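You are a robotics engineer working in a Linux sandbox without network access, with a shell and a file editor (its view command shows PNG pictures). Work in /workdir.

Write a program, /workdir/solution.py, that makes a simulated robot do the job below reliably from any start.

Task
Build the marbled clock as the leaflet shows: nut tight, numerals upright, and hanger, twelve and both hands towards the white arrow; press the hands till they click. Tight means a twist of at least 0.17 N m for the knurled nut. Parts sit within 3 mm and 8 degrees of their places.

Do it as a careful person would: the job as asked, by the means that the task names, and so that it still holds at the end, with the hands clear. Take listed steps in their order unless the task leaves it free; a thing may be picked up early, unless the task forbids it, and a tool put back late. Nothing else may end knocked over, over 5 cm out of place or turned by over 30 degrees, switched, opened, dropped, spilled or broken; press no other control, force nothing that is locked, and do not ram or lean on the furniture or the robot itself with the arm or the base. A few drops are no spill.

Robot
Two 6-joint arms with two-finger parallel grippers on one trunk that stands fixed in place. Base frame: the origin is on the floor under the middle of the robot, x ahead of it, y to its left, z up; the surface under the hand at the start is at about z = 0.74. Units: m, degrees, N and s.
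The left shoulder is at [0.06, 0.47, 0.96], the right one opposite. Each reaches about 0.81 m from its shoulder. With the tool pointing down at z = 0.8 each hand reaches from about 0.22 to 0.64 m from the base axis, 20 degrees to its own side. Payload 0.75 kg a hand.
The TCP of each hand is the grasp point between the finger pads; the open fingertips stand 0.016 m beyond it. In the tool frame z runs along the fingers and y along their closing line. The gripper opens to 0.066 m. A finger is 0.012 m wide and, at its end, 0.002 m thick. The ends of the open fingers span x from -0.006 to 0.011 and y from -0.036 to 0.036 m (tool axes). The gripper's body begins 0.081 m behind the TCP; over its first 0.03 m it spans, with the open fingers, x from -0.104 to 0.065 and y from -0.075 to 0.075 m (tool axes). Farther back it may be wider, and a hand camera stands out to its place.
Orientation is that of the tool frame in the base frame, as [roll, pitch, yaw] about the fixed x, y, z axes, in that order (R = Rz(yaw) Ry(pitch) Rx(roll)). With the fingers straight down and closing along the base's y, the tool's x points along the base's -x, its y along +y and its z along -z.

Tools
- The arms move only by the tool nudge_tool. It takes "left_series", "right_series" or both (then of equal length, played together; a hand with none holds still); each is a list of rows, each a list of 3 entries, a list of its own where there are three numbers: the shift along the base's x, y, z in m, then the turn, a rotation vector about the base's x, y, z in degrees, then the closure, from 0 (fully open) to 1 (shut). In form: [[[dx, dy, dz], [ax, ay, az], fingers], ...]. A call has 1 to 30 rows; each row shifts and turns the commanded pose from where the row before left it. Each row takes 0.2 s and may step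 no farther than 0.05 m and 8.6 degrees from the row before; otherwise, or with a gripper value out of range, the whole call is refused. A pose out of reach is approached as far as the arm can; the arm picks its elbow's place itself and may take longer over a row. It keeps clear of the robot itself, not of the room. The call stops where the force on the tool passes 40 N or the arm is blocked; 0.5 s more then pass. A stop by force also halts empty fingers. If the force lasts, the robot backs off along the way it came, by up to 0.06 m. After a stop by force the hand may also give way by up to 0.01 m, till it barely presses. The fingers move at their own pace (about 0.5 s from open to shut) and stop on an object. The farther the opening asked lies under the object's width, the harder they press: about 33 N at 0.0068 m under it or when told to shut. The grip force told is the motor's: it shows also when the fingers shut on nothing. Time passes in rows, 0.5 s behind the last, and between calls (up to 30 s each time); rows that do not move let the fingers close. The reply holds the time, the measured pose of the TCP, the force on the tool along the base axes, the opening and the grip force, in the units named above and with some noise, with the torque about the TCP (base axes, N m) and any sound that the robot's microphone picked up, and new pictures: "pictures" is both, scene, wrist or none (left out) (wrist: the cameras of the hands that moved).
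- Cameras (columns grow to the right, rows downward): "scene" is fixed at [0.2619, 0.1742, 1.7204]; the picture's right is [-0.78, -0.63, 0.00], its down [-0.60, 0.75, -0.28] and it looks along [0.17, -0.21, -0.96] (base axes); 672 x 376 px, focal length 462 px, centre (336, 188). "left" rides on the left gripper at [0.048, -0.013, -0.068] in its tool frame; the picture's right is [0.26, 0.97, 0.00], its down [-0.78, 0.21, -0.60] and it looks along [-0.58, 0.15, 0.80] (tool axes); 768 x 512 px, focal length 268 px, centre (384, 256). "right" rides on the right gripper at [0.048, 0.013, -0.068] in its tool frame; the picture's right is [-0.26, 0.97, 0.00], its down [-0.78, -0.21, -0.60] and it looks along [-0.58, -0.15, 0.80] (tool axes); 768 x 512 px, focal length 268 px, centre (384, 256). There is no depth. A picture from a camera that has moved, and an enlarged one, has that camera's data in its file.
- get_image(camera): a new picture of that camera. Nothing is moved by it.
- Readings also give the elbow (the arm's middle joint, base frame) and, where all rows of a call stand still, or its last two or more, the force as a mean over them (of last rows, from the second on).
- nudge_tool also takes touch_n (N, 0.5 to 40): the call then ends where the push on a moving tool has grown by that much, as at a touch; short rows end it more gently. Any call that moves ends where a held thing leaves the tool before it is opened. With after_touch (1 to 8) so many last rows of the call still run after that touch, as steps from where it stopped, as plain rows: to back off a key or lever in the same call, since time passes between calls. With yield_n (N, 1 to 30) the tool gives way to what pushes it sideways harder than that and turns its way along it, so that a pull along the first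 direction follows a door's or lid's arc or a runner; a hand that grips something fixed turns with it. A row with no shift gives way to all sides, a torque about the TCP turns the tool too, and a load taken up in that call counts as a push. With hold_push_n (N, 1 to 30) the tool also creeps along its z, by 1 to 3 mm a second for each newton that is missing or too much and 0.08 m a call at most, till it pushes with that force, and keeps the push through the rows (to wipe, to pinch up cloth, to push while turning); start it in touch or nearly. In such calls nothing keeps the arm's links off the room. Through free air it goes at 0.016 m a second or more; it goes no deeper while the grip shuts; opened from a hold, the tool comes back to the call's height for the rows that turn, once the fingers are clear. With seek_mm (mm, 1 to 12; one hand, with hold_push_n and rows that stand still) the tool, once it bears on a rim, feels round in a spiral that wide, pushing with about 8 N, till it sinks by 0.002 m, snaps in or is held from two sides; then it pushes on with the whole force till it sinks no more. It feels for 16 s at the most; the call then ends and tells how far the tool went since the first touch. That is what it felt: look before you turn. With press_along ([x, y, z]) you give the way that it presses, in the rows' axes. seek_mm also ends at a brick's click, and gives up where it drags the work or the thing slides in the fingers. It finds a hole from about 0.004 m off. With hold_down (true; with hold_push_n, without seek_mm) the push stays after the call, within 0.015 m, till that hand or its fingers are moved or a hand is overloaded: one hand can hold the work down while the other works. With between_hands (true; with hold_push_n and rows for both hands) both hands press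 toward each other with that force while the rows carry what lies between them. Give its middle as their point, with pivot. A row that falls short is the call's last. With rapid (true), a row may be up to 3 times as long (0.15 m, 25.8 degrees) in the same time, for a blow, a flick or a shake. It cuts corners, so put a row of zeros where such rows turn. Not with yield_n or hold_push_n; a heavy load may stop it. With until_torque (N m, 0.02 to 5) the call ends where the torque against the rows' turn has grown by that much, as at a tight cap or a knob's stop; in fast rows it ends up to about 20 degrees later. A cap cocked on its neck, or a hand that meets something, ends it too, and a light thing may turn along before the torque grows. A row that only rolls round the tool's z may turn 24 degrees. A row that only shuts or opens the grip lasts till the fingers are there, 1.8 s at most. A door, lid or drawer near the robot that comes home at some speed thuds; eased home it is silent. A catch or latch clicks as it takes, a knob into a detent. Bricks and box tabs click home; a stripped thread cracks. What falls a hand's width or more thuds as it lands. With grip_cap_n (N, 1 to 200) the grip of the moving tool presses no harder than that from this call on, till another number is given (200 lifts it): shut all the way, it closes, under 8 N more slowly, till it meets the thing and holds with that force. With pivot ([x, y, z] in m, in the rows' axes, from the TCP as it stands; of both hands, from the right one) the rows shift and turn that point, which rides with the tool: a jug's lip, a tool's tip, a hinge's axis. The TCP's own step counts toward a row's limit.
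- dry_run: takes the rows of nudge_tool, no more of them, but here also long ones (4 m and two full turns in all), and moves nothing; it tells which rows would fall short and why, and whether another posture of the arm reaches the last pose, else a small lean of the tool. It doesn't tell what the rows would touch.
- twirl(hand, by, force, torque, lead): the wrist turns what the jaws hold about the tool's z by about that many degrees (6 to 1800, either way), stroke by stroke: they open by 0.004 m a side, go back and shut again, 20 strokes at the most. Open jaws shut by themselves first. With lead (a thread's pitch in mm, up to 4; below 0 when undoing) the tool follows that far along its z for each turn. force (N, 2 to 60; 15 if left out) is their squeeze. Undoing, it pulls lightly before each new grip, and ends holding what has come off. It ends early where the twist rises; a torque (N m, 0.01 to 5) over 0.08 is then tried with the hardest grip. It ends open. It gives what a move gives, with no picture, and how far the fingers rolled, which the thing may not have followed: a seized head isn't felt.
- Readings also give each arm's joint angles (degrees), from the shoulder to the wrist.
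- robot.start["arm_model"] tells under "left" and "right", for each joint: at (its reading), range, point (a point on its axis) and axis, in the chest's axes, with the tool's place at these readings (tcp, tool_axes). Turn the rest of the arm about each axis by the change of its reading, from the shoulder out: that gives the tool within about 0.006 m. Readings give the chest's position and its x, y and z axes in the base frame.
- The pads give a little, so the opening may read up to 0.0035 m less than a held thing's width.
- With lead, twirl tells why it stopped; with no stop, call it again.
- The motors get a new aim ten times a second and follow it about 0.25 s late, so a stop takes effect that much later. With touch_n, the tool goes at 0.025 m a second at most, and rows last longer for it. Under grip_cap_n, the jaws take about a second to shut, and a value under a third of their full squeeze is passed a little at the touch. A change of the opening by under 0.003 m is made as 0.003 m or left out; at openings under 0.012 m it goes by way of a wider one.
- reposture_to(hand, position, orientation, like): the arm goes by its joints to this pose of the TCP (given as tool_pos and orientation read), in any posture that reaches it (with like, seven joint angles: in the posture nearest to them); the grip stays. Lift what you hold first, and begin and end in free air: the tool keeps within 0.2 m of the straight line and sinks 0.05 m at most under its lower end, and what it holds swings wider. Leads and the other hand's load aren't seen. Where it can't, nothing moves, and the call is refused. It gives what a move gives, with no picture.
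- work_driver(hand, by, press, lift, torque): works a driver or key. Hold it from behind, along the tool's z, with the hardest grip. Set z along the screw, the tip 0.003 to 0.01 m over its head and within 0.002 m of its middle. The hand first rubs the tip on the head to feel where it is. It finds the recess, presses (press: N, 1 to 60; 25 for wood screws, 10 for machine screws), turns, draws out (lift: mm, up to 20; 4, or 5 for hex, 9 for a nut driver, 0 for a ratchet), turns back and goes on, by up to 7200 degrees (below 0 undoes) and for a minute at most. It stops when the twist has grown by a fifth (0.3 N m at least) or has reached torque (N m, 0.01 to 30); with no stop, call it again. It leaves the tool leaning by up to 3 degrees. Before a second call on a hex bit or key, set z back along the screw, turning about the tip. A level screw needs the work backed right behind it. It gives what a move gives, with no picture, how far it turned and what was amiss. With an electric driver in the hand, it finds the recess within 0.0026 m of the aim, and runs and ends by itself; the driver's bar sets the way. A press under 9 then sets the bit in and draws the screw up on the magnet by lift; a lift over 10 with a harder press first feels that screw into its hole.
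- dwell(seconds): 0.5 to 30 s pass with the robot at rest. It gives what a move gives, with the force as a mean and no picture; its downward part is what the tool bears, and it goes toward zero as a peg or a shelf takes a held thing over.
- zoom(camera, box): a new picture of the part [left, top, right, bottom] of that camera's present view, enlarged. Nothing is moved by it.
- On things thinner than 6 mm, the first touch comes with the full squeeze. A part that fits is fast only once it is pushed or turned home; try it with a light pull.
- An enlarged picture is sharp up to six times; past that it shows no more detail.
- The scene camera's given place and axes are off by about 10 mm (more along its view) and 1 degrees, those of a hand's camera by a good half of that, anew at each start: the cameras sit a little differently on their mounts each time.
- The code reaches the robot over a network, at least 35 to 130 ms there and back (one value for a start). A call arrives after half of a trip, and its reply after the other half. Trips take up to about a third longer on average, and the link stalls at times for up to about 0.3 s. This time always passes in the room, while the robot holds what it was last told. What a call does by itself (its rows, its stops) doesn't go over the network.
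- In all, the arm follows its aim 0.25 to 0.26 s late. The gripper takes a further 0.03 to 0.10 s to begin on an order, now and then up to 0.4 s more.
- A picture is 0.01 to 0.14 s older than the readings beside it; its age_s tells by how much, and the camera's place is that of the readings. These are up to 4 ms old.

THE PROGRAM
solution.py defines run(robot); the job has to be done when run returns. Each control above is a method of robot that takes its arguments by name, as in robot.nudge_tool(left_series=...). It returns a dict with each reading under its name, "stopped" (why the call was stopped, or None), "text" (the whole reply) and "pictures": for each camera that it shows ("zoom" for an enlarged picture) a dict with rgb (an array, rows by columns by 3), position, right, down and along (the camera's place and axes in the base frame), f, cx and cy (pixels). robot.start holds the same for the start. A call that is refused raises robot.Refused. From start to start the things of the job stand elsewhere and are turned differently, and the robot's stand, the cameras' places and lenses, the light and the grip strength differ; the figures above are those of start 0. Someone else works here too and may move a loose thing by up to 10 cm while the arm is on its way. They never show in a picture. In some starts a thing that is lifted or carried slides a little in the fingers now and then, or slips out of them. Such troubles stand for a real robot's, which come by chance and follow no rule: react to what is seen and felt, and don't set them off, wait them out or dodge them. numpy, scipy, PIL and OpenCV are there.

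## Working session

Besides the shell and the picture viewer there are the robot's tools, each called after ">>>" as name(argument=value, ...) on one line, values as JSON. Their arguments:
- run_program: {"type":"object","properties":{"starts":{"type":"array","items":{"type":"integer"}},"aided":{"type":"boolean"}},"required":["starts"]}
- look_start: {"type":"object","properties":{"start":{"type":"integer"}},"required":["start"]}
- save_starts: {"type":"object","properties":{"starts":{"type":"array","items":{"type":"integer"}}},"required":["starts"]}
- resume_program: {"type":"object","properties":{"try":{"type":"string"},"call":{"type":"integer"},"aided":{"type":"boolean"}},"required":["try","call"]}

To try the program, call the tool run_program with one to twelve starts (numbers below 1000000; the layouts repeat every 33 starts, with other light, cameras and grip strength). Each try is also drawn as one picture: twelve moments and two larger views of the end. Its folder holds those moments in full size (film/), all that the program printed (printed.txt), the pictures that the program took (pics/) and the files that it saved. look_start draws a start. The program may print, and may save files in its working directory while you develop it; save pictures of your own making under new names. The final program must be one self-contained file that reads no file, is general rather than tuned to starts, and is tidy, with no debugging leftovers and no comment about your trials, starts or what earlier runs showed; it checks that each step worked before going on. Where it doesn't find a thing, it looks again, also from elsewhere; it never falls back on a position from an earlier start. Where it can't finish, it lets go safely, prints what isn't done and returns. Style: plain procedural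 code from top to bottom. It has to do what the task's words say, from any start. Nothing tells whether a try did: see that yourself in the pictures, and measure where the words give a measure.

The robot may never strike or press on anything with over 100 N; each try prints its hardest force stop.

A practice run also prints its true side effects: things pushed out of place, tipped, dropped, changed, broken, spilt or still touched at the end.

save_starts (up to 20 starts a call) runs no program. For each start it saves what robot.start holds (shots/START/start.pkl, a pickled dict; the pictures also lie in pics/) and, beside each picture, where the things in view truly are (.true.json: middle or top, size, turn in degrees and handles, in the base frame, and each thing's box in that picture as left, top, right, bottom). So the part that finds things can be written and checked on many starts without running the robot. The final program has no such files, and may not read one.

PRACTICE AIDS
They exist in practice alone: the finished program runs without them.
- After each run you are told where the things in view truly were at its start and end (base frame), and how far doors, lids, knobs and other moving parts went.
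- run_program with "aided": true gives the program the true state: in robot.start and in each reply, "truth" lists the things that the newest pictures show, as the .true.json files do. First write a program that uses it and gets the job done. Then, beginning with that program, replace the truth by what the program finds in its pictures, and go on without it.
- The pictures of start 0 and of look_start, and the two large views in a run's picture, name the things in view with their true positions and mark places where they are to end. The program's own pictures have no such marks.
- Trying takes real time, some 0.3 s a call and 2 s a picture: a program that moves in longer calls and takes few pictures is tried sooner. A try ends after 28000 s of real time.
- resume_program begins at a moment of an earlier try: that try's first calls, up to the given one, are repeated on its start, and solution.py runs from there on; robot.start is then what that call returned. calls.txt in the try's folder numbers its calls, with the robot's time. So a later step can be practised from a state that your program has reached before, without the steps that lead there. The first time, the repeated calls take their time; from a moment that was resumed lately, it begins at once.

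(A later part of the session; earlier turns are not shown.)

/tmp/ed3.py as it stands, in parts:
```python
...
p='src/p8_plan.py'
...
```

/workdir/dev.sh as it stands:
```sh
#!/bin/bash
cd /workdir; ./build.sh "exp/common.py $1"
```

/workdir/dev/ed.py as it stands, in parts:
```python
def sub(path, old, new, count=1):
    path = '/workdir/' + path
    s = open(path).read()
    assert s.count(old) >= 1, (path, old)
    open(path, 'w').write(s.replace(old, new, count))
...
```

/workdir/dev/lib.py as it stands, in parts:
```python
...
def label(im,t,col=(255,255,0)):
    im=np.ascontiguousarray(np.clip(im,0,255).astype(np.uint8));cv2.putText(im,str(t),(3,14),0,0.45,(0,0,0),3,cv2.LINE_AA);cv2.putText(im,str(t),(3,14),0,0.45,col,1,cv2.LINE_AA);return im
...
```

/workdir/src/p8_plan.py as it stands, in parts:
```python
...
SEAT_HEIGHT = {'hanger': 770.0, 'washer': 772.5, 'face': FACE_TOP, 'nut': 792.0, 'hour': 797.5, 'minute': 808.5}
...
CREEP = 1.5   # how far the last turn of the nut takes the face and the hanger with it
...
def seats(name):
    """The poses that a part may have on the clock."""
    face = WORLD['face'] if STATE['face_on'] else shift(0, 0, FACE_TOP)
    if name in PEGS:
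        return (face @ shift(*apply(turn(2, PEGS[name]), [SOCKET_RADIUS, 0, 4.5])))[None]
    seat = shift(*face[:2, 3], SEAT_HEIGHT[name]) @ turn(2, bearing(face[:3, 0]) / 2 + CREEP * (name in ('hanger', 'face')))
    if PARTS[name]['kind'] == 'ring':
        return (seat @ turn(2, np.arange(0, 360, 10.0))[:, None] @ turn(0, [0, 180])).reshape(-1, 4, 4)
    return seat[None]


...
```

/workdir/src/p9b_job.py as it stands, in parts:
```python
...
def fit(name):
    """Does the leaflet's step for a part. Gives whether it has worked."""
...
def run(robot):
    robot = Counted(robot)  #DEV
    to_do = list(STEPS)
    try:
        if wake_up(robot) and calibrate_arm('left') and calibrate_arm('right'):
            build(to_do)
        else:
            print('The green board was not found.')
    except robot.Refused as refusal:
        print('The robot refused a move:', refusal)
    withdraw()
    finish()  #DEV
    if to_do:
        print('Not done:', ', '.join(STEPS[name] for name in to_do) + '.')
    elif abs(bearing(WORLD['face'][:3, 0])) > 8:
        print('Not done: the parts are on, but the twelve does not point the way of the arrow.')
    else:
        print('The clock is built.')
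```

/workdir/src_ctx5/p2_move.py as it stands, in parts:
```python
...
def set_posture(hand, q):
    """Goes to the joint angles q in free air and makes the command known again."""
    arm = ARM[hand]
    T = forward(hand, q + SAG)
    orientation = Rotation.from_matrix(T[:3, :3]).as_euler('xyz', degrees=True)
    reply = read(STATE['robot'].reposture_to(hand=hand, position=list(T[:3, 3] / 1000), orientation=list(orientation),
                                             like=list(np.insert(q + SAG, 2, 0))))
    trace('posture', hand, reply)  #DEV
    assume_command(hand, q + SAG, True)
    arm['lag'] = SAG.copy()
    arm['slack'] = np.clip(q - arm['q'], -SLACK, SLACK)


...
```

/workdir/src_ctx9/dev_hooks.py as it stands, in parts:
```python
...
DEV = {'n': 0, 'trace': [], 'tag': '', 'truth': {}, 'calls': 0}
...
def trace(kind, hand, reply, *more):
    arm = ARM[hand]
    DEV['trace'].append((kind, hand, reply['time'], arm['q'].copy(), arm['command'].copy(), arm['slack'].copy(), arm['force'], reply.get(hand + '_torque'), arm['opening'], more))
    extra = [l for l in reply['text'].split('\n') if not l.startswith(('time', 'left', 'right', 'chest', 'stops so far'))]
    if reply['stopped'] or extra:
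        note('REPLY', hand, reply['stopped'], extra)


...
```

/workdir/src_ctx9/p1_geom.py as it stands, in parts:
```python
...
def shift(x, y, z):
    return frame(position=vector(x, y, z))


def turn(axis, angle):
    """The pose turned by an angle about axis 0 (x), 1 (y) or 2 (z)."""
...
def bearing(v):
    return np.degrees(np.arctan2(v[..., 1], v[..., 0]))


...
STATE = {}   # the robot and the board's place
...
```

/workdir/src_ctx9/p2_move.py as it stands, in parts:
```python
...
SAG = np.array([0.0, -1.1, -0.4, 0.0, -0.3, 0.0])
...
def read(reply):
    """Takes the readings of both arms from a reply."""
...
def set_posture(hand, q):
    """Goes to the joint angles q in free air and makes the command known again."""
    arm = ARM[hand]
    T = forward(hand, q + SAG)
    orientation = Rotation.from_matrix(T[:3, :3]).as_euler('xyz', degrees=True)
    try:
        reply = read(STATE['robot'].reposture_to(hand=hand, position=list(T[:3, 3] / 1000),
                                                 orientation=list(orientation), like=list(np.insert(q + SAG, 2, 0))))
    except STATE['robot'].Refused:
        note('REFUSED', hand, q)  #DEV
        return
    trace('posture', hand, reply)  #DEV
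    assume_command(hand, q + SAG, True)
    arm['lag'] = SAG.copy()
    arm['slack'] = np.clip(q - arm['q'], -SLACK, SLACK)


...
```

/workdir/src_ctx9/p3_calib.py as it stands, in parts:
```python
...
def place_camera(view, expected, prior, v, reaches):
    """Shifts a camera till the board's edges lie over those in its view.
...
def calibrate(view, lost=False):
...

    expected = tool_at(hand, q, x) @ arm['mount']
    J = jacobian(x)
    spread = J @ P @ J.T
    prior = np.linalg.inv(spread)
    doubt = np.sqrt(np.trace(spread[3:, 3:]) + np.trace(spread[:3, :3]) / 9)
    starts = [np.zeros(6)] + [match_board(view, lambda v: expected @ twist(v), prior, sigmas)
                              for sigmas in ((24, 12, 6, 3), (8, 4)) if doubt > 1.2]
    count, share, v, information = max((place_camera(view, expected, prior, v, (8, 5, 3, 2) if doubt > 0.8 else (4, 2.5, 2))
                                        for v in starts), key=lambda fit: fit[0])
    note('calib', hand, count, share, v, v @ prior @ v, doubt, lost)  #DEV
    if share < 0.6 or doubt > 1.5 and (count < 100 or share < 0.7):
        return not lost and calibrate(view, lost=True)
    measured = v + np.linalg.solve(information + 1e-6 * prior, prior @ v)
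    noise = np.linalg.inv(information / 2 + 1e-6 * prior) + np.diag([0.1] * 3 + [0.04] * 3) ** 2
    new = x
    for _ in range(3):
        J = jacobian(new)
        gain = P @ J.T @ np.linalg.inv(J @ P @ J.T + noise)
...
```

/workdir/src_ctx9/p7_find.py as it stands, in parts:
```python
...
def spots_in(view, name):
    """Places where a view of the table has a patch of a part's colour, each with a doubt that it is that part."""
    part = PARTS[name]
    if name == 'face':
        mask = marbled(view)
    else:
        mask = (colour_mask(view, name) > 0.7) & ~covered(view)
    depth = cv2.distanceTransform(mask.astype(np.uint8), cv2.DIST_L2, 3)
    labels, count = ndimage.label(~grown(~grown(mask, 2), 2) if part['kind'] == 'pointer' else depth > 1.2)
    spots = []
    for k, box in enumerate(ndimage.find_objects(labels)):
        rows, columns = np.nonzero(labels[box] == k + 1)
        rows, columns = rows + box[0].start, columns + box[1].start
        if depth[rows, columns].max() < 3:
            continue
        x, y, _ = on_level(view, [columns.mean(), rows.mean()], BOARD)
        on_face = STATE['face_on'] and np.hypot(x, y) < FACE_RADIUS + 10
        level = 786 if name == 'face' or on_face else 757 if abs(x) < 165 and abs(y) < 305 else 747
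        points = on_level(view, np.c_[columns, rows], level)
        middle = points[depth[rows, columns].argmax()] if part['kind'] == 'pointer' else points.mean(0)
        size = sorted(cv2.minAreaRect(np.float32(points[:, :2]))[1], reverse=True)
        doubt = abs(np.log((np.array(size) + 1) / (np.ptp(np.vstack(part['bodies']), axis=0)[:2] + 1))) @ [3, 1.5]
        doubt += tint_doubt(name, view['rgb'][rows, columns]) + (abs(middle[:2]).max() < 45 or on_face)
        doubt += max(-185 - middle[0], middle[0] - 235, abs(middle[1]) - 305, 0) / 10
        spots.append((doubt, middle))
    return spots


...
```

```bash
cd /workdir && rm -rf src_ctx10 && cp -r src src_ctx10 && cat > final.sh <<'EOF'
#!/bin/bash
# builds the final program; usage: final.sh [target]
cd /workdir
cat src/p[0-9]*.py | grep -v '#DEV' > ${1:-solution.py}
python3 dev/lint.py ${1:-solution.py}
EOF
chmod +x final.sh
cat > dev/lint.py <<'EOF'
import ast, sys, builtins, symtable, re
src = open(sys.argv[1]).read()
tree = ast.parse(src)
for i, l in enumerate(src.split('\n'), 1):
    if len(l) > 120: print('long', i, len(l), l.strip()[:70])
    if l != l.rstrip(): print('trailing', i)
top = {}
for n in tree.body:
    if isinstance(n, ast.FunctionDef):
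        if n.name in top: print('twice', n.name)
        top[n.name] = n.lineno
    elif isinstance(n, ast.Assign):
        for t in n.targets:
            for m in ast.walk(t):
                if isinstance(m, ast.Name):
                    if m.id in top: print('twice', m.id)
                    top[m.id] = n.lineno
    elif isinstance(n, (ast.Import, ast.ImportFrom)):
        for a in n.names: top[(a.asname or a.name)] = n.lineno
loads = {n.id for n in ast.walk(tree) if isinstance(n, ast.Name) and isinstance(n.ctx, ast.Load)}
print('unused top-level:', [k for k in top if k not in loads and k != 'run'])
def walk(t):
    for s in t.get_symbols():
        if s.is_global() and s.is_referenced() and s.get_name() not in top and not hasattr(builtins, s.get_name()):
            print('undefined', t.get_name(), s.get_name())
    for c in t.get_children(): walk(c)
walk(symtable.symtable(src, 'x', 'exec'))
for f in ast.walk(tree):
    if isinstance(f, ast.FunctionDef):
        l = {n.id for n in ast.walk(f) if isinstance(n, ast.Name) and isinstance(n.ctx, ast.Load)}
        l |= {n.target.id for n in ast.walk(f) if isinstance(n, ast.AugAssign) and isinstance(n.target, ast.Name)}
        st = {n.id for n in ast.walk(f) if isinstance(n, ast.Name) and isinstance(n.ctx, ast.Store)} | {a.arg for a in f.args.args}
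        u = [x for x in st - l if x != '_']
        if u: print('unused in', f.name, u)
keys = re.findall(r"\['(\w+)'\]", src)
for k in sorted(set(re.findall(r"'(\w+)':", src)) | set(re.findall(r"[(, ](\w+)=", ' '.join(re.findall(r"\.update\([^\n]*(?:\n {10,}[^\n]*)?", src))))):
    if k not in keys: print('key never indexed:', k, end='; ')
print()
print(len(src.split('\n')), 'lines')
EOF
./final.sh /tmp/final.py
```

```text
long 787 124 count, share, v, information = max((place_camera(view, expected, prior
long 1511 124 seat = shift(*face[:2, 3], SEAT_HEIGHT[name]) @ turn(2, bearing(face[:
unused top-level: []
undefined top z
undefined top xs
undefined top ys
undefined top x
undefined top y
undefined top i
undefined top p
undefined top a
undefined top name
unused in set_posture ['reply']
unused in spots_in ['count']
key never indexed: _series; key never indexed: black; key never indexed: brass; key never indexed: green; key never indexed: hanger; key never indexed: hour; key never indexed: left; key never indexed: minute; key never indexed: nine; key never indexed: orange; key never indexed: peg; key never indexed: plate; key never indexed: pointer; key never indexed: red; key never indexed: ring; key never indexed: six; key never indexed: three; key never indexed: twelve; key never indexed: washer; key never indexed: wood; key never indexed: yellow; 
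2258 lines
```

```bash
cd /workdir && cat > /tmp/e.py <<'EOF'
import sys; sys.path.insert(0, 'dev')
from ed import *
sub('src/p3_calib.py', """    count, share, v, information = max((place_camera(view, expected, prior, v, (8, 5, 3, 2) if doubt > 0.8 else (4, 2.5, 2))
                                        for v in starts), key=lambda fit: fit[0])
""", """    reaches = (8, 5, 3, 2) if doubt > 0.8 else (4, 2.5, 2)
    count, share, v, information = max((place_camera(view, expected, prior, v, reaches) for v in starts),
                                       key=lambda fit: fit[0])
""")
sub('src/p8_plan.py', """    seat = shift(*face[:2, 3], SEAT_HEIGHT[name]) @ turn(2, bearing(face[:3, 0]) / 2 + CREEP * (name in ('hanger', 'face')))
""", """    heading = bearing(face[:3, 0]) / 2 + CREEP * (name in ('hanger', 'face'))
    seat = shift(*face[:2, 3], SEAT_HEIGHT[name]) @ turn(2, heading)
""")
sub('src/p2_move.py', """        reply = read(STATE['robot'].reposture_to(hand=hand, position=list(T[:3, 3] / 1000),
                                                 orientation=list(orientation), like=list(np.insert(q + SAG, 2, 0))))
""", """        read(STATE['robot'].reposture_to(hand=hand, position=list(T[:3, 3] / 1000), orientation=list(orientation),
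                                         like=list(np.insert(q + SAG, 2, 0))))
""")
sub('src/p2_move.py', """    trace('posture', hand, reply)  #DEV
""", "")
sub('src/p7_find.py', "labels, count = ndimage.label(", "labels, _ = ndimage.label(")
EOF
python3 /tmp/e.py && ./final.sh /tmp/final.py | grep -v "undefined top\|key never" ; grep -n "'origin'\|first_grip\|'handling'\|'squeeze'\|'force'\]\|'link'\|'lens'" src/p*.py | cut -c1-170
```

```text
unused top-level: []
2260 lines
src/p2_move.py:14:        STATE['clicked'].add(STATE['handling'])
src/p2_move.py:15:        note('HEARD', STATE['handling'], reply['text'][-200:].split('\n')[-1], 'left_tool_pos' in reply or 'right_tool_pos' in reply)  #DEV
src/p2_move.py:26:        arm['q'], arm['link'] = backward(hand, arm['read']), None
src/p2_move.py:28:        arm['squeeze'] = reply[hand + '_grip_force']
src/p2_move.py:29:        arm['force'] = np.array(reply[hand + '_wrist_force'])
src/p3_calib.py:75:    if arm['link'] is None:   # from here on, the pictures tell how far the arm creeps
src/p3_calib.py:76:        arm['link'] = inverse(camera_pose(picture)) @ arm['read']
src/p3_calib.py:77:    arm['q'] = backward(hand, camera_pose(picture) @ arm['link'])
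src/p3_calib.py:430:        arm['lens'] = {'f': robot.start['pictures'][hand]['f'], 'centre': np.array([383.5, 255.5])}
src/p4_models.py:160:    pixels = project(dict(ARM[hand]['lens'], camera=tool(hand) @ ARM[hand]['mount']), points)
src/p9a_handle.py:107:    note('drag', name, way, 'height', -miss(hand, P @ G)[2], ARM[hand]['force'])  #DEV
src/p9a_handle.py:130:    arm.update(holds=name, origin=P, grip=grip, first_grip=grip)
src/p9a_handle.py:143:        while under_face(np.vstack(bodies_at(name, arm['origin']))):
src/p9a_handle.py:144:            outward = shift(*(arm['origin'] - WORLD['face'])[:2, 3] * 6 / from_face(arm['origin'][:3, 3]), 0.3)
src/p9a_handle.py:145:            arm['origin'] = outward @ arm['origin']
src/p9a_handle.py:207:        note('lower', stuck, 'wanted', wanted, 'height', -error[2], 'off', -error[:2], 'pull', pull, 'F', arm['force'])  #DEV
src/p9a_handle.py:275:        note('press', force, untwist(tool(hand) @ arm['grip']), arm['force'], arm['q'] - start, arm['opening'])  #DEV
src/p9a_handle.py:314:        arm['grip'] = arm['first_grip']
src/p9a_handle.py:315:        set_down(hand, arm['origin'], False)
src/p9a_handle.py:335:            arm['grip'], measured = arm['first_grip'], False
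src/p9b_job.py:158:    STATE['handling'], place = name, None
src/p9b_job.py:225:            if norm(arm['origin'][:2, 3]) > 10:
```

```bash
cd /workdir && cat > /tmp/e.py <<'EOF'
import sys; sys.path.insert(0, 'dev')
from ed import *
sub('src/p2_move.py', """        arm['squeeze'] = reply[hand + '_grip_force']
        arm['force'] = np.array(reply[hand + '_wrist_force'])
""", """        arm['force'] = np.array(reply[hand + '_wrist_force'])  #DEV
""")
sub('src/p9b_job.py', """    except robot.Refused as refusal:
        print('The robot refused a move:', refusal)
""", """    except (robot.Refused, ValueError, LookupError) as trouble:
        print('The work was broken off:', trouble)
        import traceback; traceback.print_exc()  #DEV
""")
EOF
python3 /tmp/e.py && ./final.sh /tmp/final.py | grep -v "undefined top\|key never"; ./dev.sh
```

```text
unused top-level: []
2258 lines
```

>>> run_program(starts=[200,202,203,204,205,207,209,212,218,220,224,229], aided=true)

```text
start 200: the program ran to its end; ended at 1485 s after 1103 calls; force stops 0; side effects: none; picture: runs/049_start200/film.png
truly, at the start (base frame, m): clock hanger middle [0.555, -0.085, 0.761], turned -90.0 degrees; rubber washer middle [0.555, -0.15, 0.761], turned 90.0 degrees; marbled clock face middle [0.45, 0.255, 0.786], turned -65.0 degrees; numeral twelve peg middle [0.422, 0.133, 0.76], turned 144.0 degrees; numeral three peg middle [0.444, -0.028, 0.76], turned -34.0 degrees; numeral six peg middle [0.541, -0.233, 0.76], turned 112.0 degrees; numeral nine peg middle [0.365, -0.117, 0.76], turned -4.0 degrees; knurled nut middle [0.324, -0.054, 0.756], turned 29.0 degrees; hour hand middle [0.427, -0.194, 0.756], turned -24.0 degrees; minute hand middle [0.63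, -0.164, 0.745], turned -8.0 degrees; clock movement middle [0.45, 0.05, 0.78], turned -90.0 degrees; green lesson board middle [0.45, 0.05, 0.761], turned -90.0 degrees; folded paint shirt middle [0.43, -0.385, 0.771], turned -89.0 degrees; folded paint shirt middle [0.44, -0.381, 0.75], turned -91.0 degrees; thin pin middle [0.336, 0.435, 0.774], turned 90.0 degrees; thick pin middle [0.374, 0.435, 0.774], turned 90.0 degrees
truly, at the end (base frame, m): marbled clock face middle [0.45, 0.048, 0.778], turned -91.0 degrees; numeral twelve peg middle [0.512, 0.047, 0.783], turned -91.0 degrees; numeral three peg middle [0.449, -0.013, 0.783], turned -91.0 degrees; numeral six peg middle [0.388, 0.05, 0.783], turned -93.0 degrees; numeral nine peg middle [0.451, 0.11, 0.783], turned -92.0 degrees; knurled nut middle [0.45, 0.049, 0.786], turned 19.0 degrees; hour hand middle [0.462, 0.049, 0.797], turned -91.0 degrees; minute hand middle [0.471, 0.049, 0.808], turned -90.0 degrees; thin pin middle [0.416, 0.475, 0.774], turned 90.0 degrees; thin pin middle [0.455, 0.476, 0.774], turned 90.0 degrees; thick pin middle [0.335, 0.474, 0.774], turned 90.0 degrees; thin pin middle [0.336, 0.435, 0.774], turned 90.0 degrees; thick pin middle [0.374, 0.435, 0.774], turned 90.0 degrees; thick pin middle [0.415, 0.436, 0.774], turned 90.0 degrees; guide peg middle [0.374, 0.475, 0.765], turned 90.0 degrees; pin block middle [0.395, 0.455, 0.753], turned -90.0 degrees
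The clock is built.

start 202: the program ran to its end; ended at 1408 s after 985 calls; force stops 0; side effects: none; picture: runs/049_start202/film.png
truly, at the start (base frame, m): clock hanger middle [0.505, -0.035, 0.761], turned -90.0 degrees; rubber washer middle [0.505, -0.1, 0.761], turned 90.0 degrees; marbled clock face middle [0.4, 0.305, 0.786], turned -65.0 degrees; numeral twelve peg middle [0.471, 0.192, 0.76], turned 140.0 degrees; numeral three peg middle [0.573, -0.192, 0.748], turned 73.0 degrees; numeral six peg middle [0.305, 0.103, 0.76], turned -120.0 degrees; numeral nine peg middle [0.554, 0.067, 0.76], turned -74.0 degrees; knurled nut middle [0.31, -0.164, 0.756], turned -160.0 degrees; hour hand middle [0.575, -0.041, 0.744], turned -157.0 degrees; minute hand middle [0.27, 0.201, 0.757], turned 20.0 degrees; clock movement middle [0.4, 0.1, 0.78], turned -90.0 degrees; green lesson board middle [0.4, 0.1, 0.761], turned -90.0 degrees; folded paint shirt middle [0.38, -0.335, 0.771], turned -89.0 degrees; folded paint shirt middle [0.39, -0.331, 0.75], turned -91.0 degrees; thin pin middle [0.286, 0.485, 0.774], turned 90.0 degrees; thick pin middle [0.324, 0.485, 0.774], turned 90.0 degrees
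truly, at the end (base frame, m): marbled clock face middle [0.4, 0.1, 0.778], turned -89.0 degrees; numeral twelve peg middle [0.462, 0.1, 0.783], turned -90.0 degrees; numeral three peg middle [0.401, 0.038, 0.783], turned -89.0 degrees; numeral six peg middle [0.338, 0.099, 0.783], turned -89.0 degrees; numeral nine peg middle [0.399, 0.161, 0.783], turned -89.0 degrees; knurled nut middle [0.401, 0.1, 0.786], turned -48.0 degrees; hour hand middle [0.413, 0.1, 0.797], turned -90.0 degrees; minute hand middle [0.421, 0.101, 0.808], turned -88.0 degrees; thin pin middle [0.366, 0.525, 0.774], turned 90.0 degrees; thin pin middle [0.405, 0.526, 0.774], turned 90.0 degrees; thick pin middle [0.365, 0.486, 0.774], turned 90.0 degrees; thick pin middle [0.324, 0.485, 0.774], turned 90.0 degrees; thin pin middle [0.286, 0.485, 0.774], turned 90.0 degrees; thick pin middle [0.285, 0.524, 0.774], turned 90.0 degrees; guide peg middle [0.324, 0.525, 0.765], turned 90.0 degrees; pin block middle [0.345, 0.505, 0.753], turned -90.0 degrees
The clock is built.

start 203: the program ran to its end; ended at 1376 s after 1008 calls; force stops 0; side effects: none; picture: runs/049_start203/film.png
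truly, at the start (base frame, m): clock hanger middle [0.555, -0.085, 0.761], turned -90.0 degrees; rubber washer middle [0.555, -0.15, 0.761], turned 90.0 degrees; marbled clock face middle [0.45, 0.255, 0.786], turned -65.0 degrees; numeral twelve peg middle [0.36, 0.132, 0.76], turned -3.0 degrees; numeral three peg middle [0.671, -0.21, 0.748], turned -166.0 degrees; numeral six peg middle [0.303, -0.034, 0.76], turned -146.0 degrees; numeral nine peg middle [0.497, -0.097, 0.76], turned -60.0 degrees; knurled nut middle [0.527, -0.233, 0.756], turned 119.0 degrees; hour hand middle [0.526, 0.039, 0.756], turned -21.0 degrees; minute hand middle [0.48, 0.117, 0.757], turned -100.0 degrees; folded paint shirt middle [0.43, -0.385, 0.771], turned -89.0 degrees; clock movement middle [0.45, 0.05, 0.78], turned -90.0 degrees; green lesson board middle [0.45, 0.05, 0.761], turned -90.0 degrees; folded paint shirt middle [0.44, -0.381, 0.75], turned -91.0 degrees; thin pin middle [0.336, 0.435, 0.774], turned 90.0 degrees; thick pin middle [0.374, 0.435, 0.774], turned 90.0 degrees
truly, at the end (base frame, m): marbled clock face middle [0.451, 0.05, 0.778], turned -90.0 degrees; numeral twelve peg middle [0.512, 0.05, 0.783], turned -90.0 degrees; numeral three peg middle [0.451, -0.011, 0.783], turned -90.0 degrees; numeral six peg middle [0.389, 0.05, 0.783], turned -90.0 degrees; numeral nine peg middle [0.45, 0.112, 0.783], turned -90.0 degrees; knurled nut middle [0.45, 0.051, 0.786], turned -176.0 degrees; hour hand middle [0.462, 0.051, 0.797], turned -90.0 degrees; minute hand middle [0.471, 0.051, 0.808], turned -89.0 degrees; thin pin middle [0.416, 0.475, 0.774], turned 90.0 degrees; thin pin middle [0.455, 0.476, 0.774], turned 90.0 degrees; thick pin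 middle [0.335, 0.474, 0.774], turned 90.0 degrees; thin pin middle [0.336, 0.435, 0.774], turned 90.0 degrees; thick pin middle [0.374, 0.435, 0.774], turned 90.0 degrees; thick pin middle [0.415, 0.436, 0.774], turned 90.0 degrees; pin block middle [0.395, 0.455, 0.753], turned -90.0 degrees; folded paint shirt middle [0.43, -0.385, 0.771], turned -89.0 degrees
The clock is built.

start 204: the program ran to its end; ended at 1312 s after 1012 calls; force stops 0; side effects: none; picture: runs/049_start204/film.png
truly, at the start (base frame, m): clock hanger middle [0.555, -0.085, 0.761], turned -90.0 degrees; rubber washer middle [0.555, -0.15, 0.761], turned 90.0 degrees; marbled clock face middle [0.45, 0.255, 0.786], turned -65.0 degrees; numeral twelve peg middle [0.368, 0.064, 0.76], turned -75.0 degrees; numeral three peg middle [0.312, 0.169, 0.76], turned -139.0 degrees; numeral six peg middle [0.577, 0.041, 0.76], turned 154.0 degrees; numeral nine peg middle [0.335, -0.043, 0.76], turned -83.0 degrees; knurled nut middle [0.387, -0.133, 0.756], turned 135.0 degrees; hour hand middle [0.617, 0.119, 0.747], turned -91.0 degrees; minute hand middle [0.421, -0.052, 0.757], turned 99.0 degrees; clock movement middle [0.45, 0.05, 0.78], turned -90.0 degrees; green lesson board middle [0.45, 0.05, 0.761], turned -90.0 degrees; thin pin middle [0.336, 0.435, 0.774], turned 90.0 degrees; thick pin middle [0.374, 0.435, 0.774], turned 90.0 degrees; thick pin middle [0.415, 0.436, 0.774], turned 90.0 degrees; thin pin middle [0.416, 0.475, 0.774], turned 90.0 degrees
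truly, at the end (base frame, m): marbled clock face middle [0.451, 0.049, 0.778], turned -89.0 degrees; numeral twelve peg middle [0.513, 0.05, 0.783], turned -89.0 degrees; numeral three peg middle [0.452, -0.013, 0.783], turned -89.0 degrees; numeral six peg middle [0.389, 0.048, 0.783], turned -89.0 degrees; numeral nine peg middle [0.45, 0.111, 0.783], turned -90.0 degrees; knurled nut middle [0.451, 0.049, 0.786], turned -129.0 degrees; hour hand middle [0.463, 0.049, 0.797], turned -88.0 degrees; minute hand middle [0.472, 0.049, 0.808], turned -89.0 degrees; thin pin middle [0.416, 0.475, 0.774], turned 90.0 degrees; thin pin middle [0.455, 0.476, 0.774], turned 90.0 degrees; thick pin middle [0.335, 0.474, 0.774], turned 90.0 degrees; thin pin middle [0.336, 0.435, 0.774], turned 90.0 degrees; thick pin middle [0.374, 0.435, 0.774], turned 90.0 degrees; thick pin middle [0.415, 0.436, 0.774], turned 90.0 degrees; guide peg middle [0.374, 0.475, 0.765], turned 90.0 degrees; pin block middle [0.395, 0.455, 0.753], turned -90.0 degrees
The clock is built.

start 205: the program ran to its end; ended at 1500 s after 1113 calls; force stops 0; side effects: none; picture: runs/049_start205/film.png
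truly, at the start (base frame, m): clock hanger middle [0.555, -0.135, 0.761], turned -90.0 degrees; rubber washer middle [0.555, -0.2, 0.761], turned 90.0 degrees; marbled clock face middle [0.45, 0.205, 0.786], turned -65.0 degrees; numeral twelve peg middle [0.327, -0.268, 0.76], turned -71.0 degrees; numeral three peg middle [0.385, 0.021, 0.76], turned -5.0 degrees; numeral six peg middle [0.52, -0.048, 0.76], turned -19.0 degrees; numeral nine peg middle [0.44, 0.099, 0.76], turned -62.0 degrees; knurled nut middle [0.559, 0.042, 0.756], turned -52.0 degrees; hour hand middle [0.341, 0.104, 0.756], turned 65.0 degrees; minute hand middle [0.626, -0.21, 0.746], turned -92.0 degrees; thin pin middle [0.336, 0.385, 0.774], turned 90.0 degrees; thick pin middle [0.374, 0.386, 0.774], turned 90.0 degrees; thick pin middle [0.415, 0.386, 0.774], turned 90.0 degrees; thin pin middle [0.416, 0.425, 0.774], turned 90.0 degrees; thick pin middle [0.335, 0.424, 0.774], turned 90.0 degrees; thin pin middle [0.455, 0.426, 0.774], turned 90.0 degrees
truly, at the end (base frame, m): marbled clock face middle [0.435, -0.008, 0.778], turned -91.0 degrees; numeral twelve peg middle [0.496, -0.009, 0.783], turned -91.0 degrees; numeral three peg middle [0.433, -0.069, 0.783], turned -92.0 degrees; numeral six peg middle [0.373, -0.006, 0.783], turned -92.0 degrees; numeral nine peg middle [0.436, 0.054, 0.783], turned -92.0 degrees; knurled nut middle [0.434, -0.008, 0.786], turned -71.0 degrees; hour hand middle [0.446, -0.008, 0.797], turned -91.0 degrees; minute hand middle [0.455, -0.009, 0.808], turned -92.0 degrees; thin pin middle [0.416, 0.425, 0.774], turned 90.0 degrees; thin pin middle [0.455, 0.426, 0.774], turned 90.0 degrees; thick pin middle [0.335, 0.424, 0.774],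 turned 90.0 degrees; guide peg middle [0.374, 0.425, 0.765], turned 90.0 degrees; thin pin middle [0.336, 0.385, 0.774], turned 90.0 degrees; thick pin middle [0.374, 0.386, 0.774], turned 90.0 degrees; thick pin middle [0.415, 0.386, 0.774], turned 90.0 degrees; folded paint shirt middle [0.43, -0.435, 0.771], turned -89.0 degrees
The clock is built.

start 207: the program ran to its end; ended at 1483 s after 1084 calls; force stops 0; side effects: none; picture: runs/049_start207/film.png
truly, at the start (base frame, m): clock hanger middle [0.555, -0.085, 0.761], turned -90.0 degrees; rubber washer middle [0.555, -0.15, 0.761], turned 90.0 degrees; marbled clock face middle [0.45, 0.255, 0.786], turned -65.0 degrees; numeral twelve peg middle [0.536, 0.159, 0.76], turned 123.0 degrees; numeral three peg middle [0.649, 0.069, 0.748], turned 177.0 degrees; numeral six peg middle [0.397, -0.086, 0.76], turned 81.0 degrees; numeral nine peg middle [0.3, -0.189, 0.76], turned -57.0 degrees; knurled nut middle [0.616, -0.032, 0.752], turned -33.0 degrees; hour hand middle [0.31, -0.003, 0.756], turned 92.0 degrees; minute hand middle [0.543, 0.017, 0.757], turned -133.0 degrees; thin pin middle [0.336, 0.435, 0.774], turned 90.0 degrees; thick pin middle [0.374, 0.435, 0.774], turned 90.0 degrees; thick pin middle [0.415, 0.436, 0.774], turned 90.0 degrees; clock movement middle [0.45, 0.05, 0.78], turned -90.0 degrees; green lesson board middle [0.45, 0.05, 0.761], turned -90.0 degrees; thin pin middle [0.416, 0.475, 0.774], turned 90.0 degrees
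truly, at the end (base frame, m): marbled clock face middle [0.451, 0.05, 0.778], turned -90.0 degrees; numeral twelve peg middle [0.512, 0.051, 0.783], turned -90.0 degrees; numeral three peg middle [0.45, -0.012, 0.783], turned -90.0 degrees; numeral six peg middle [0.389, 0.05, 0.783], turned -90.0 degrees; numeral nine peg middle [0.451, 0.112, 0.783], turned -90.0 degrees; knurled nut middle [0.45, 0.05, 0.786], turned 81.0 degrees; hour hand middle [0.462, 0.05, 0.797], turned -89.0 degrees; minute hand middle [0.471, 0.05, 0.808], turned -89.0 degrees; thin pin middle [0.416, 0.475, 0.774], turned 90.0 degrees; thin pin middle [0.455, 0.476, 0.774], turned 90.0 degrees; thick pin middle [0.335, 0.474, 0.774], turned 90.0 degrees; thin pin middle [0.336, 0.435, 0.774], turned 90.0 degrees; thick pin middle [0.374, 0.435, 0.774], turned 90.0 degrees; thick pin middle [0.415, 0.436, 0.774], turned 90.0 degrees; guide peg middle [0.374, 0.475, 0.765], turned 90.0 degrees; pin block middle [0.395, 0.455, 0.753], turned -90.0 degrees
The clock is built.

start 209: the program ran to its end; ended at 1263 s after 942 calls; force stops 0; side effects: none; picture: runs/049_start209/film.png
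truly, at the start (base frame, m): clock hanger middle [0.505, -0.135, 0.761], turned -90.0 degrees; rubber washer middle [0.505, -0.2, 0.761], turned 90.0 degrees; marbled clock face middle [0.4, 0.205, 0.786], turned -65.0 degrees; numeral twelve peg middle [0.274, -0.021, 0.76], turned -101.0 degrees; numeral three peg middle [0.46, -0.277, 0.762], turned 87.0 degrees; numeral six peg middle [0.276, -0.172, 0.76], turned -176.0 degrees; numeral nine peg middle [0.419, -0.081, 0.76], turned 34.0 degrees; knurled nut middle [0.515, 0.013, 0.756], turned 160.0 degrees; hour hand middle [0.321, -0.284, 0.756], turned 109.0 degrees; minute hand middle [0.325, -0.086, 0.757], turned 45.0 degrees; clock movement middle [0.4, 0.0, 0.78], turned -90.0 degrees; green lesson board middle [0.4, 0.0, 0.761], turned -90.0 degrees; folded paint shirt middle [0.38, -0.435, 0.771], turned -89.0 degrees; folded paint shirt middle [0.39, -0.43, 0.75], turned -91.0 degrees; thin pin middle [0.286, 0.385, 0.774], turned 90.0 degrees; thick pin middle [0.324, 0.386, 0.774], turned 90.0 degrees
truly, at the end (base frame, m): marbled clock face middle [0.4, 0.0, 0.778], turned -88.0 degrees; numeral twelve peg middle [0.462, 0.001, 0.783], turned -88.0 degrees; numeral three peg middle [0.402, -0.062, 0.783], turned -87.0 degrees; numeral six peg middle [0.338, -0.003, 0.783], turned -88.0 degrees; numeral nine peg middle [0.398, 0.061, 0.783], turned -89.0 degrees; knurled nut middle [0.4, -0.001, 0.786], turned 143.0 degrees; hour hand middle [0.412, -0.001, 0.797], turned -91.0 degrees; minute hand middle [0.421, -0.001, 0.808], turned -90.0 degrees; thin pin middle [0.405, 0.426, 0.774], turned 90.0 degrees; thick pin middle [0.365, 0.386, 0.774], turned 90.0 degrees; folded paint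 shirt middle [0.38, -0.435, 0.771], turned -89.0 degrees; guide peg middle [0.324, 0.425, 0.765], turned 90.0 degrees; thick pin middle [0.285, 0.424, 0.774], turned 90.0 degrees; thick pin middle [0.324, 0.386, 0.774], turned 90.0 degrees; thin pin middle [0.286, 0.385, 0.774], turned 90.0 degrees; folded paint shirt middle [0.39, -0.43, 0.75], turned -91.0 degrees
The clock is built.

start 212: the program ran to its end; ended at 1587 s after 1082 calls; force stops 0; side effects: none; picture: runs/049_start212/film.png
truly, at the start (base frame, m): clock hanger middle [0.555, -0.085, 0.761], turned -90.0 degrees; rubber washer middle [0.555, -0.15, 0.761], turned 90.0 degrees; marbled clock face middle [0.45, 0.255, 0.786], turned -65.0 degrees; numeral twelve peg middle [0.444, -0.006, 0.76], turned -127.0 degrees; numeral three peg middle [0.422, -0.103, 0.76], turned -174.0 degrees; numeral six peg middle [0.302, -0.006, 0.76], turned -37.0 degrees; numeral nine peg middle [0.504, -0.19, 0.76], turned 176.0 degrees; knurled nut middle [0.626, -0.1, 0.744], turned -109.0 degrees; hour hand middle [0.394, -0.178, 0.756], turned -130.0 degrees; minute hand middle [0.317, 0.08, 0.757], turned 90.0 degrees; clock movement middle [0.45, 0.05, 0.78], turned -90.0 degrees; green lesson board middle [0.45, 0.05, 0.761], turned -90.0 degrees; folded paint shirt middle [0.43, -0.385, 0.771], turned -89.0 degrees; thin pin middle [0.336, 0.435, 0.774], turned 90.0 degrees; folded paint shirt middle [0.44, -0.38, 0.75], turned -91.0 degrees; thick pin middle [0.374, 0.436, 0.774], turned 90.0 degrees
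truly, at the end (base frame, m): marbled clock face middle [0.451, 0.049, 0.778], turned -178.0 degrees; numeral twelve peg middle [0.512, 0.052, 0.783], turned -88.0 degrees; numeral three peg middle [0.453, -0.013, 0.783], turned -88.0 degrees; numeral six peg middle [0.389, 0.047, 0.783], turned -88.0 degrees; numeral nine peg middle [0.448, 0.111, 0.783], turned -88.0 degrees; knurled nut middle [0.45, 0.049, 0.786], turned -44.0 degrees; hour hand middle [0.462, 0.049, 0.797], turned -90.0 degrees; minute hand middle [0.471, 0.05, 0.808], turned -88.0 degrees; thick pin middle [0.335, 0.474, 0.774], turned 90.0 degrees; thin pin middle [0.336, 0.435, 0.774], turned 90.0 degrees; thick pin middle [0.374, 0.436, 0.774], turned 90.0 degrees; thick pin middle [0.415, 0.436, 0.774], turned 90.0 degrees; pin block middle [0.395, 0.455, 0.753], turned -90.0 degrees; folded paint shirt middle [0.43, -0.385, 0.771], turned -89.0 degrees; folded paint shirt middle [0.44, -0.38, 0.75], turned -91.0 degrees; clamp knob middle [0.535, 0.455, 0.749], turned 90.0 degrees
The clock is built.

start 218: the program ran to its end; ended at 1278 s after 1012 calls; force stops 0; side effects: none; picture: runs/049_start218/film.png
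truly, at the start (base frame, m): clock hanger middle [0.555, -0.185, 0.761], turned -90.0 degrees; rubber washer middle [0.555, -0.25, 0.761], turned 90.0 degrees; marbled clock face middle [0.45, 0.155, 0.786], turned -65.0 degrees; numeral twelve peg middle [0.291, -0.131, 0.76], turned 179.0 degrees; numeral three peg middle [0.422, -0.307, 0.76], turned -117.0 degrees; numeral six peg middle [0.261, -0.187, 0.751], turned 158.0 degrees; numeral nine peg middle [0.337, -0.021, 0.76], turned -159.0 degrees; knurled nut middle [0.373, -0.184, 0.756], turned -127.0 degrees; hour hand middle [0.638, -0.147, 0.744], turned 160.0 degrees; minute hand middle [0.312, -0.251, 0.757], turned 117.0 degrees; clock movement middle [0.45, -0.05, 0.78], turned -90.0 degrees; green lesson board middle [0.45, -0.05, 0.761], turned -90.0 degrees; folded paint shirt middle [0.43, -0.485, 0.771], turned -89.0 degrees; thin pin middle [0.336, 0.335, 0.774], turned 90.0 degrees; folded paint shirt middle [0.44, -0.481, 0.75], turned -91.0 degrees; thick pin middle [0.374, 0.335, 0.774], turned 90.0 degrees
truly, at the end (base frame, m): marbled clock face middle [0.451, -0.05, 0.778], turned -90.0 degrees; numeral twelve peg middle [0.512, -0.051, 0.783], turned -90.0 degrees; numeral three peg middle [0.45, -0.112, 0.783], turned -90.0 degrees; numeral six peg middle [0.388, -0.05, 0.783], turned -90.0 degrees; numeral nine peg middle [0.451, 0.012, 0.783], turned -90.0 degrees; knurled nut middle [0.451, -0.05, 0.786], turned -78.0 degrees; hour hand middle [0.463, -0.051, 0.797], turned -91.0 degrees; minute hand middle [0.472, -0.051, 0.808], turned -92.0 degrees; folded paint shirt middle [0.43, -0.485, 0.771], turned -89.0 degrees; thin pin middle [0.455, 0.376, 0.774], turned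 90.0 degrees; thick pin middle [0.335, 0.374, 0.774], turned 90.0 degrees; folded paint shirt middle [0.44, -0.481, 0.75], turned -91.0 degrees; guide peg middle [0.374, 0.375, 0.765], turned 90.0 degrees; thin pin middle [0.336, 0.335, 0.774], turned 90.0 degrees; thick pin middle [0.374, 0.335, 0.774], turned 90.0 degrees; thick pin middle [0.415, 0.336, 0.774], turned 90.0 degrees
The clock is built.

start 220: the program ran to its end; ended at 1438 s after 1053 calls; force stops 0; side effects: none; picture: runs/049_start220/film.png
truly, at the start (base frame, m): clock hanger middle [0.505, -0.085, 0.761], turned -90.0 degrees; rubber washer middle [0.505, -0.15, 0.761], turned 90.0 degrees; marbled clock face middle [0.4, 0.255, 0.786], turned -65.0 degrees; numeral twelve peg middle [0.372, 0.159, 0.76], turned 151.0 degrees; numeral three peg middle [0.453, 0.16, 0.76], turned -128.0 degrees; numeral six peg middle [0.3, 0.069, 0.76], turned -132.0 degrees; numeral nine peg middle [0.282, -0.125, 0.76], turned 36.0 degrees; knurled nut middle [0.503, -0.238, 0.756], turned -89.0 degrees; hour hand middle [0.575, 0.076, 0.747], turned -109.0 degrees; minute hand middle [0.518, 0.066, 0.757], turned -163.0 degrees; clock movement middle [0.4, 0.05, 0.78], turned -90.0 degrees; green lesson board middle [0.4, 0.05, 0.761], turned -90.0 degrees; folded paint shirt middle [0.38, -0.385, 0.771], turned -89.0 degrees; thin pin middle [0.286, 0.435, 0.774], turned 90.0 degrees; folded paint shirt middle [0.39, -0.381, 0.75], turned -91.0 degrees; thick pin middle [0.324, 0.435, 0.774], turned 90.0 degrees
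truly, at the end (base frame, m): marbled clock face middle [0.401, 0.049, 0.778], turned -91.0 degrees; numeral twelve peg middle [0.463, 0.048, 0.783], turned -91.0 degrees; numeral three peg middle [0.4, -0.013, 0.783], turned -91.0 degrees; numeral six peg middle [0.34, 0.051, 0.783], turned -92.0 degrees; numeral nine peg middle [0.403, 0.111, 0.783], turned -92.0 degrees; knurled nut middle [0.401, 0.05, 0.786], turned 7.0 degrees; hour hand middle [0.288, -0.215, 0.756], turned 35.0 degrees; minute hand middle [0.519, 0.065, 0.757], turned -163.0 degrees; thin pin middle [0.405, 0.476, 0.774], turned 90.0 degrees; thin pin middle [0.366, 0.475, 0.774], turned 90.0 degrees; thick pin middle [0.365, 0.436, 0.774], turned 90.0 degrees; thick pin middle [0.324, 0.435, 0.774], turned 90.0 degrees; thin pin middle [0.286, 0.435, 0.774], turned 90.0 degrees; thick pin middle [0.285, 0.474, 0.774], turned 90.0 degrees; guide peg middle [0.324, 0.475, 0.765], turned 90.0 degrees; folded paint shirt middle [0.38, -0.385, 0.771], turned -89.0 degrees
Not done: hour hand pressed on, minute hand pressed on.

start 224: the program ran to its end; ended at 1493 s after 1016 calls; force stops 0; side effects: none; picture: runs/049_start224/film.png
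truly, at the start (base frame, m): clock hanger middle [0.505, -0.035, 0.761], turned -90.0 degrees; rubber washer middle [0.505, -0.1, 0.761], turned 90.0 degrees; marbled clock face middle [0.4, 0.305, 0.786], turned -65.0 degrees; numeral twelve peg middle [0.368, -0.063, 0.76], turned 56.0 degrees; numeral three peg middle [0.32, -0.039, 0.76], turned -61.0 degrees; numeral six peg middle [0.481, 0.008, 0.76], turned -134.0 degrees; numeral nine peg middle [0.594, -0.053, 0.748], turned 41.0 degrees; knurled nut middle [0.356, -0.119, 0.756], turned 78.0 degrees; hour hand middle [0.307, 0.156, 0.756], turned 49.0 degrees; minute hand middle [0.276, 0.26, 0.757], turned -26.0 degrees; clock movement middle [0.4, 0.1, 0.78], turned -90.0 degrees; green lesson board middle [0.4, 0.1, 0.761], turned -90.0 degrees; thick pin middle [0.365, 0.486, 0.774], turned 90.0 degrees; thick pin middle [0.324, 0.485, 0.774], turned 90.0 degrees; thin pin middle [0.286, 0.485, 0.774], turned 90.0 degrees; folded paint shirt middle [0.38, -0.335, 0.771], turned -89.0 degrees
truly, at the end (base frame, m): marbled clock face middle [0.4, 0.1, 0.778], turned -90.0 degrees; numeral twelve peg middle [0.462, 0.1, 0.783], turned -90.0 degrees; numeral three peg middle [0.4, 0.038, 0.783], turned -90.0 degrees; numeral six peg middle [0.338, 0.1, 0.783], turned -89.0 degrees; numeral nine peg middle [0.4, 0.161, 0.783], turned -90.0 degrees; knurled nut middle [0.4, 0.1, 0.786], turned 112.0 degrees; hour hand middle [0.412, 0.1, 0.797], turned -89.0 degrees; minute hand middle [0.421, 0.1, 0.808], turned -92.0 degrees; thin pin middle [0.366, 0.525, 0.774], turned 90.0 degrees; thin pin middle [0.405, 0.526, 0.774], turned 90.0 degrees; thick pin middle [0.365, 0.486, 0.774], turned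 90.0 degrees; thick pin middle [0.324, 0.485, 0.774], turned 90.0 degrees; thin pin middle [0.286, 0.485, 0.774], turned 90.0 degrees; thick pin middle [0.285, 0.524, 0.774], turned 90.0 degrees; pin block middle [0.345, 0.505, 0.753], turned -90.0 degrees; clamp knob middle [0.485, 0.505, 0.749], turned 90.0 degrees
The clock is built.

start 229: the program ran to its end; ended at 1205 s after 921 calls; force stops 0; side effects: none; picture: runs/049_start229/film.png
truly, at the start (base frame, m): clock hanger middle [0.505, -0.135, 0.761], turned -90.0 degrees; rubber washer middle [0.505, -0.2, 0.761], turned 90.0 degrees; marbled clock face middle [0.4, 0.205, 0.786], turned -65.0 degrees; numeral twelve peg middle [0.552, -0.187, 0.76], turned -27.0 degrees; numeral three peg middle [0.279, -0.083, 0.76], turned -54.0 degrees; numeral six peg middle [0.551, -0.041, 0.76], turned 46.0 degrees; numeral nine peg middle [0.349, 0.108, 0.76], turned -134.0 degrees; knurled nut middle [0.572, -0.122, 0.752], turned -98.0 degrees; hour hand middle [0.503, 0.069, 0.756], turned -78.0 degrees; minute hand middle [0.301, -0.023, 0.757], turned 75.0 degrees; clock movement middle [0.4, 0.0, 0.78], turned -90.0 degrees; green lesson board middle [0.4, 0.0, 0.761], turned -90.0 degrees; thin pin middle [0.286, 0.385, 0.774], turned 90.0 degrees; thick pin middle [0.324, 0.385, 0.774], turned 90.0 degrees; thick pin middle [0.365, 0.386, 0.774], turned 90.0 degrees; thin pin middle [0.366, 0.425, 0.774], turned 90.0 degrees
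truly, at the end (base frame, m): marbled clock face middle [0.4, 0.0, 0.778], turned -89.0 degrees; numeral twelve peg middle [0.461, 0.002, 0.783], turned -89.0 degrees; numeral three peg middle [0.4, -0.061, 0.783], turned -89.0 degrees; numeral six peg middle [0.338, 0.0, 0.783], turned -89.0 degrees; numeral nine peg middle [0.398, 0.062, 0.783], turned -90.0 degrees; knurled nut middle [0.4, 0.0, 0.786], turned -35.0 degrees; hour hand middle [0.412, 0.0, 0.797], turned -89.0 degrees; minute hand middle [0.421, 0.001, 0.808], turned -89.0 degrees; thin pin middle [0.405, 0.426, 0.774], turned 90.0 degrees; thick pin middle [0.365, 0.386, 0.774], turned 90.0 degrees; folded paint shirt middle [0.38, -0.435, 0.771], turned -89.0 degrees; guide peg middle [0.324, 0.425, 0.765], turned 90.0 degrees; thick pin middle [0.285, 0.424, 0.774], turned 90.0 degrees; thick pin middle [0.324, 0.385, 0.774], turned 90.0 degrees; thin pin middle [0.286, 0.385, 0.774], turned 90.0 degrees; folded paint shirt middle [0.39, -0.431, 0.75], turned -91.0 degrees
The clock is built.
```

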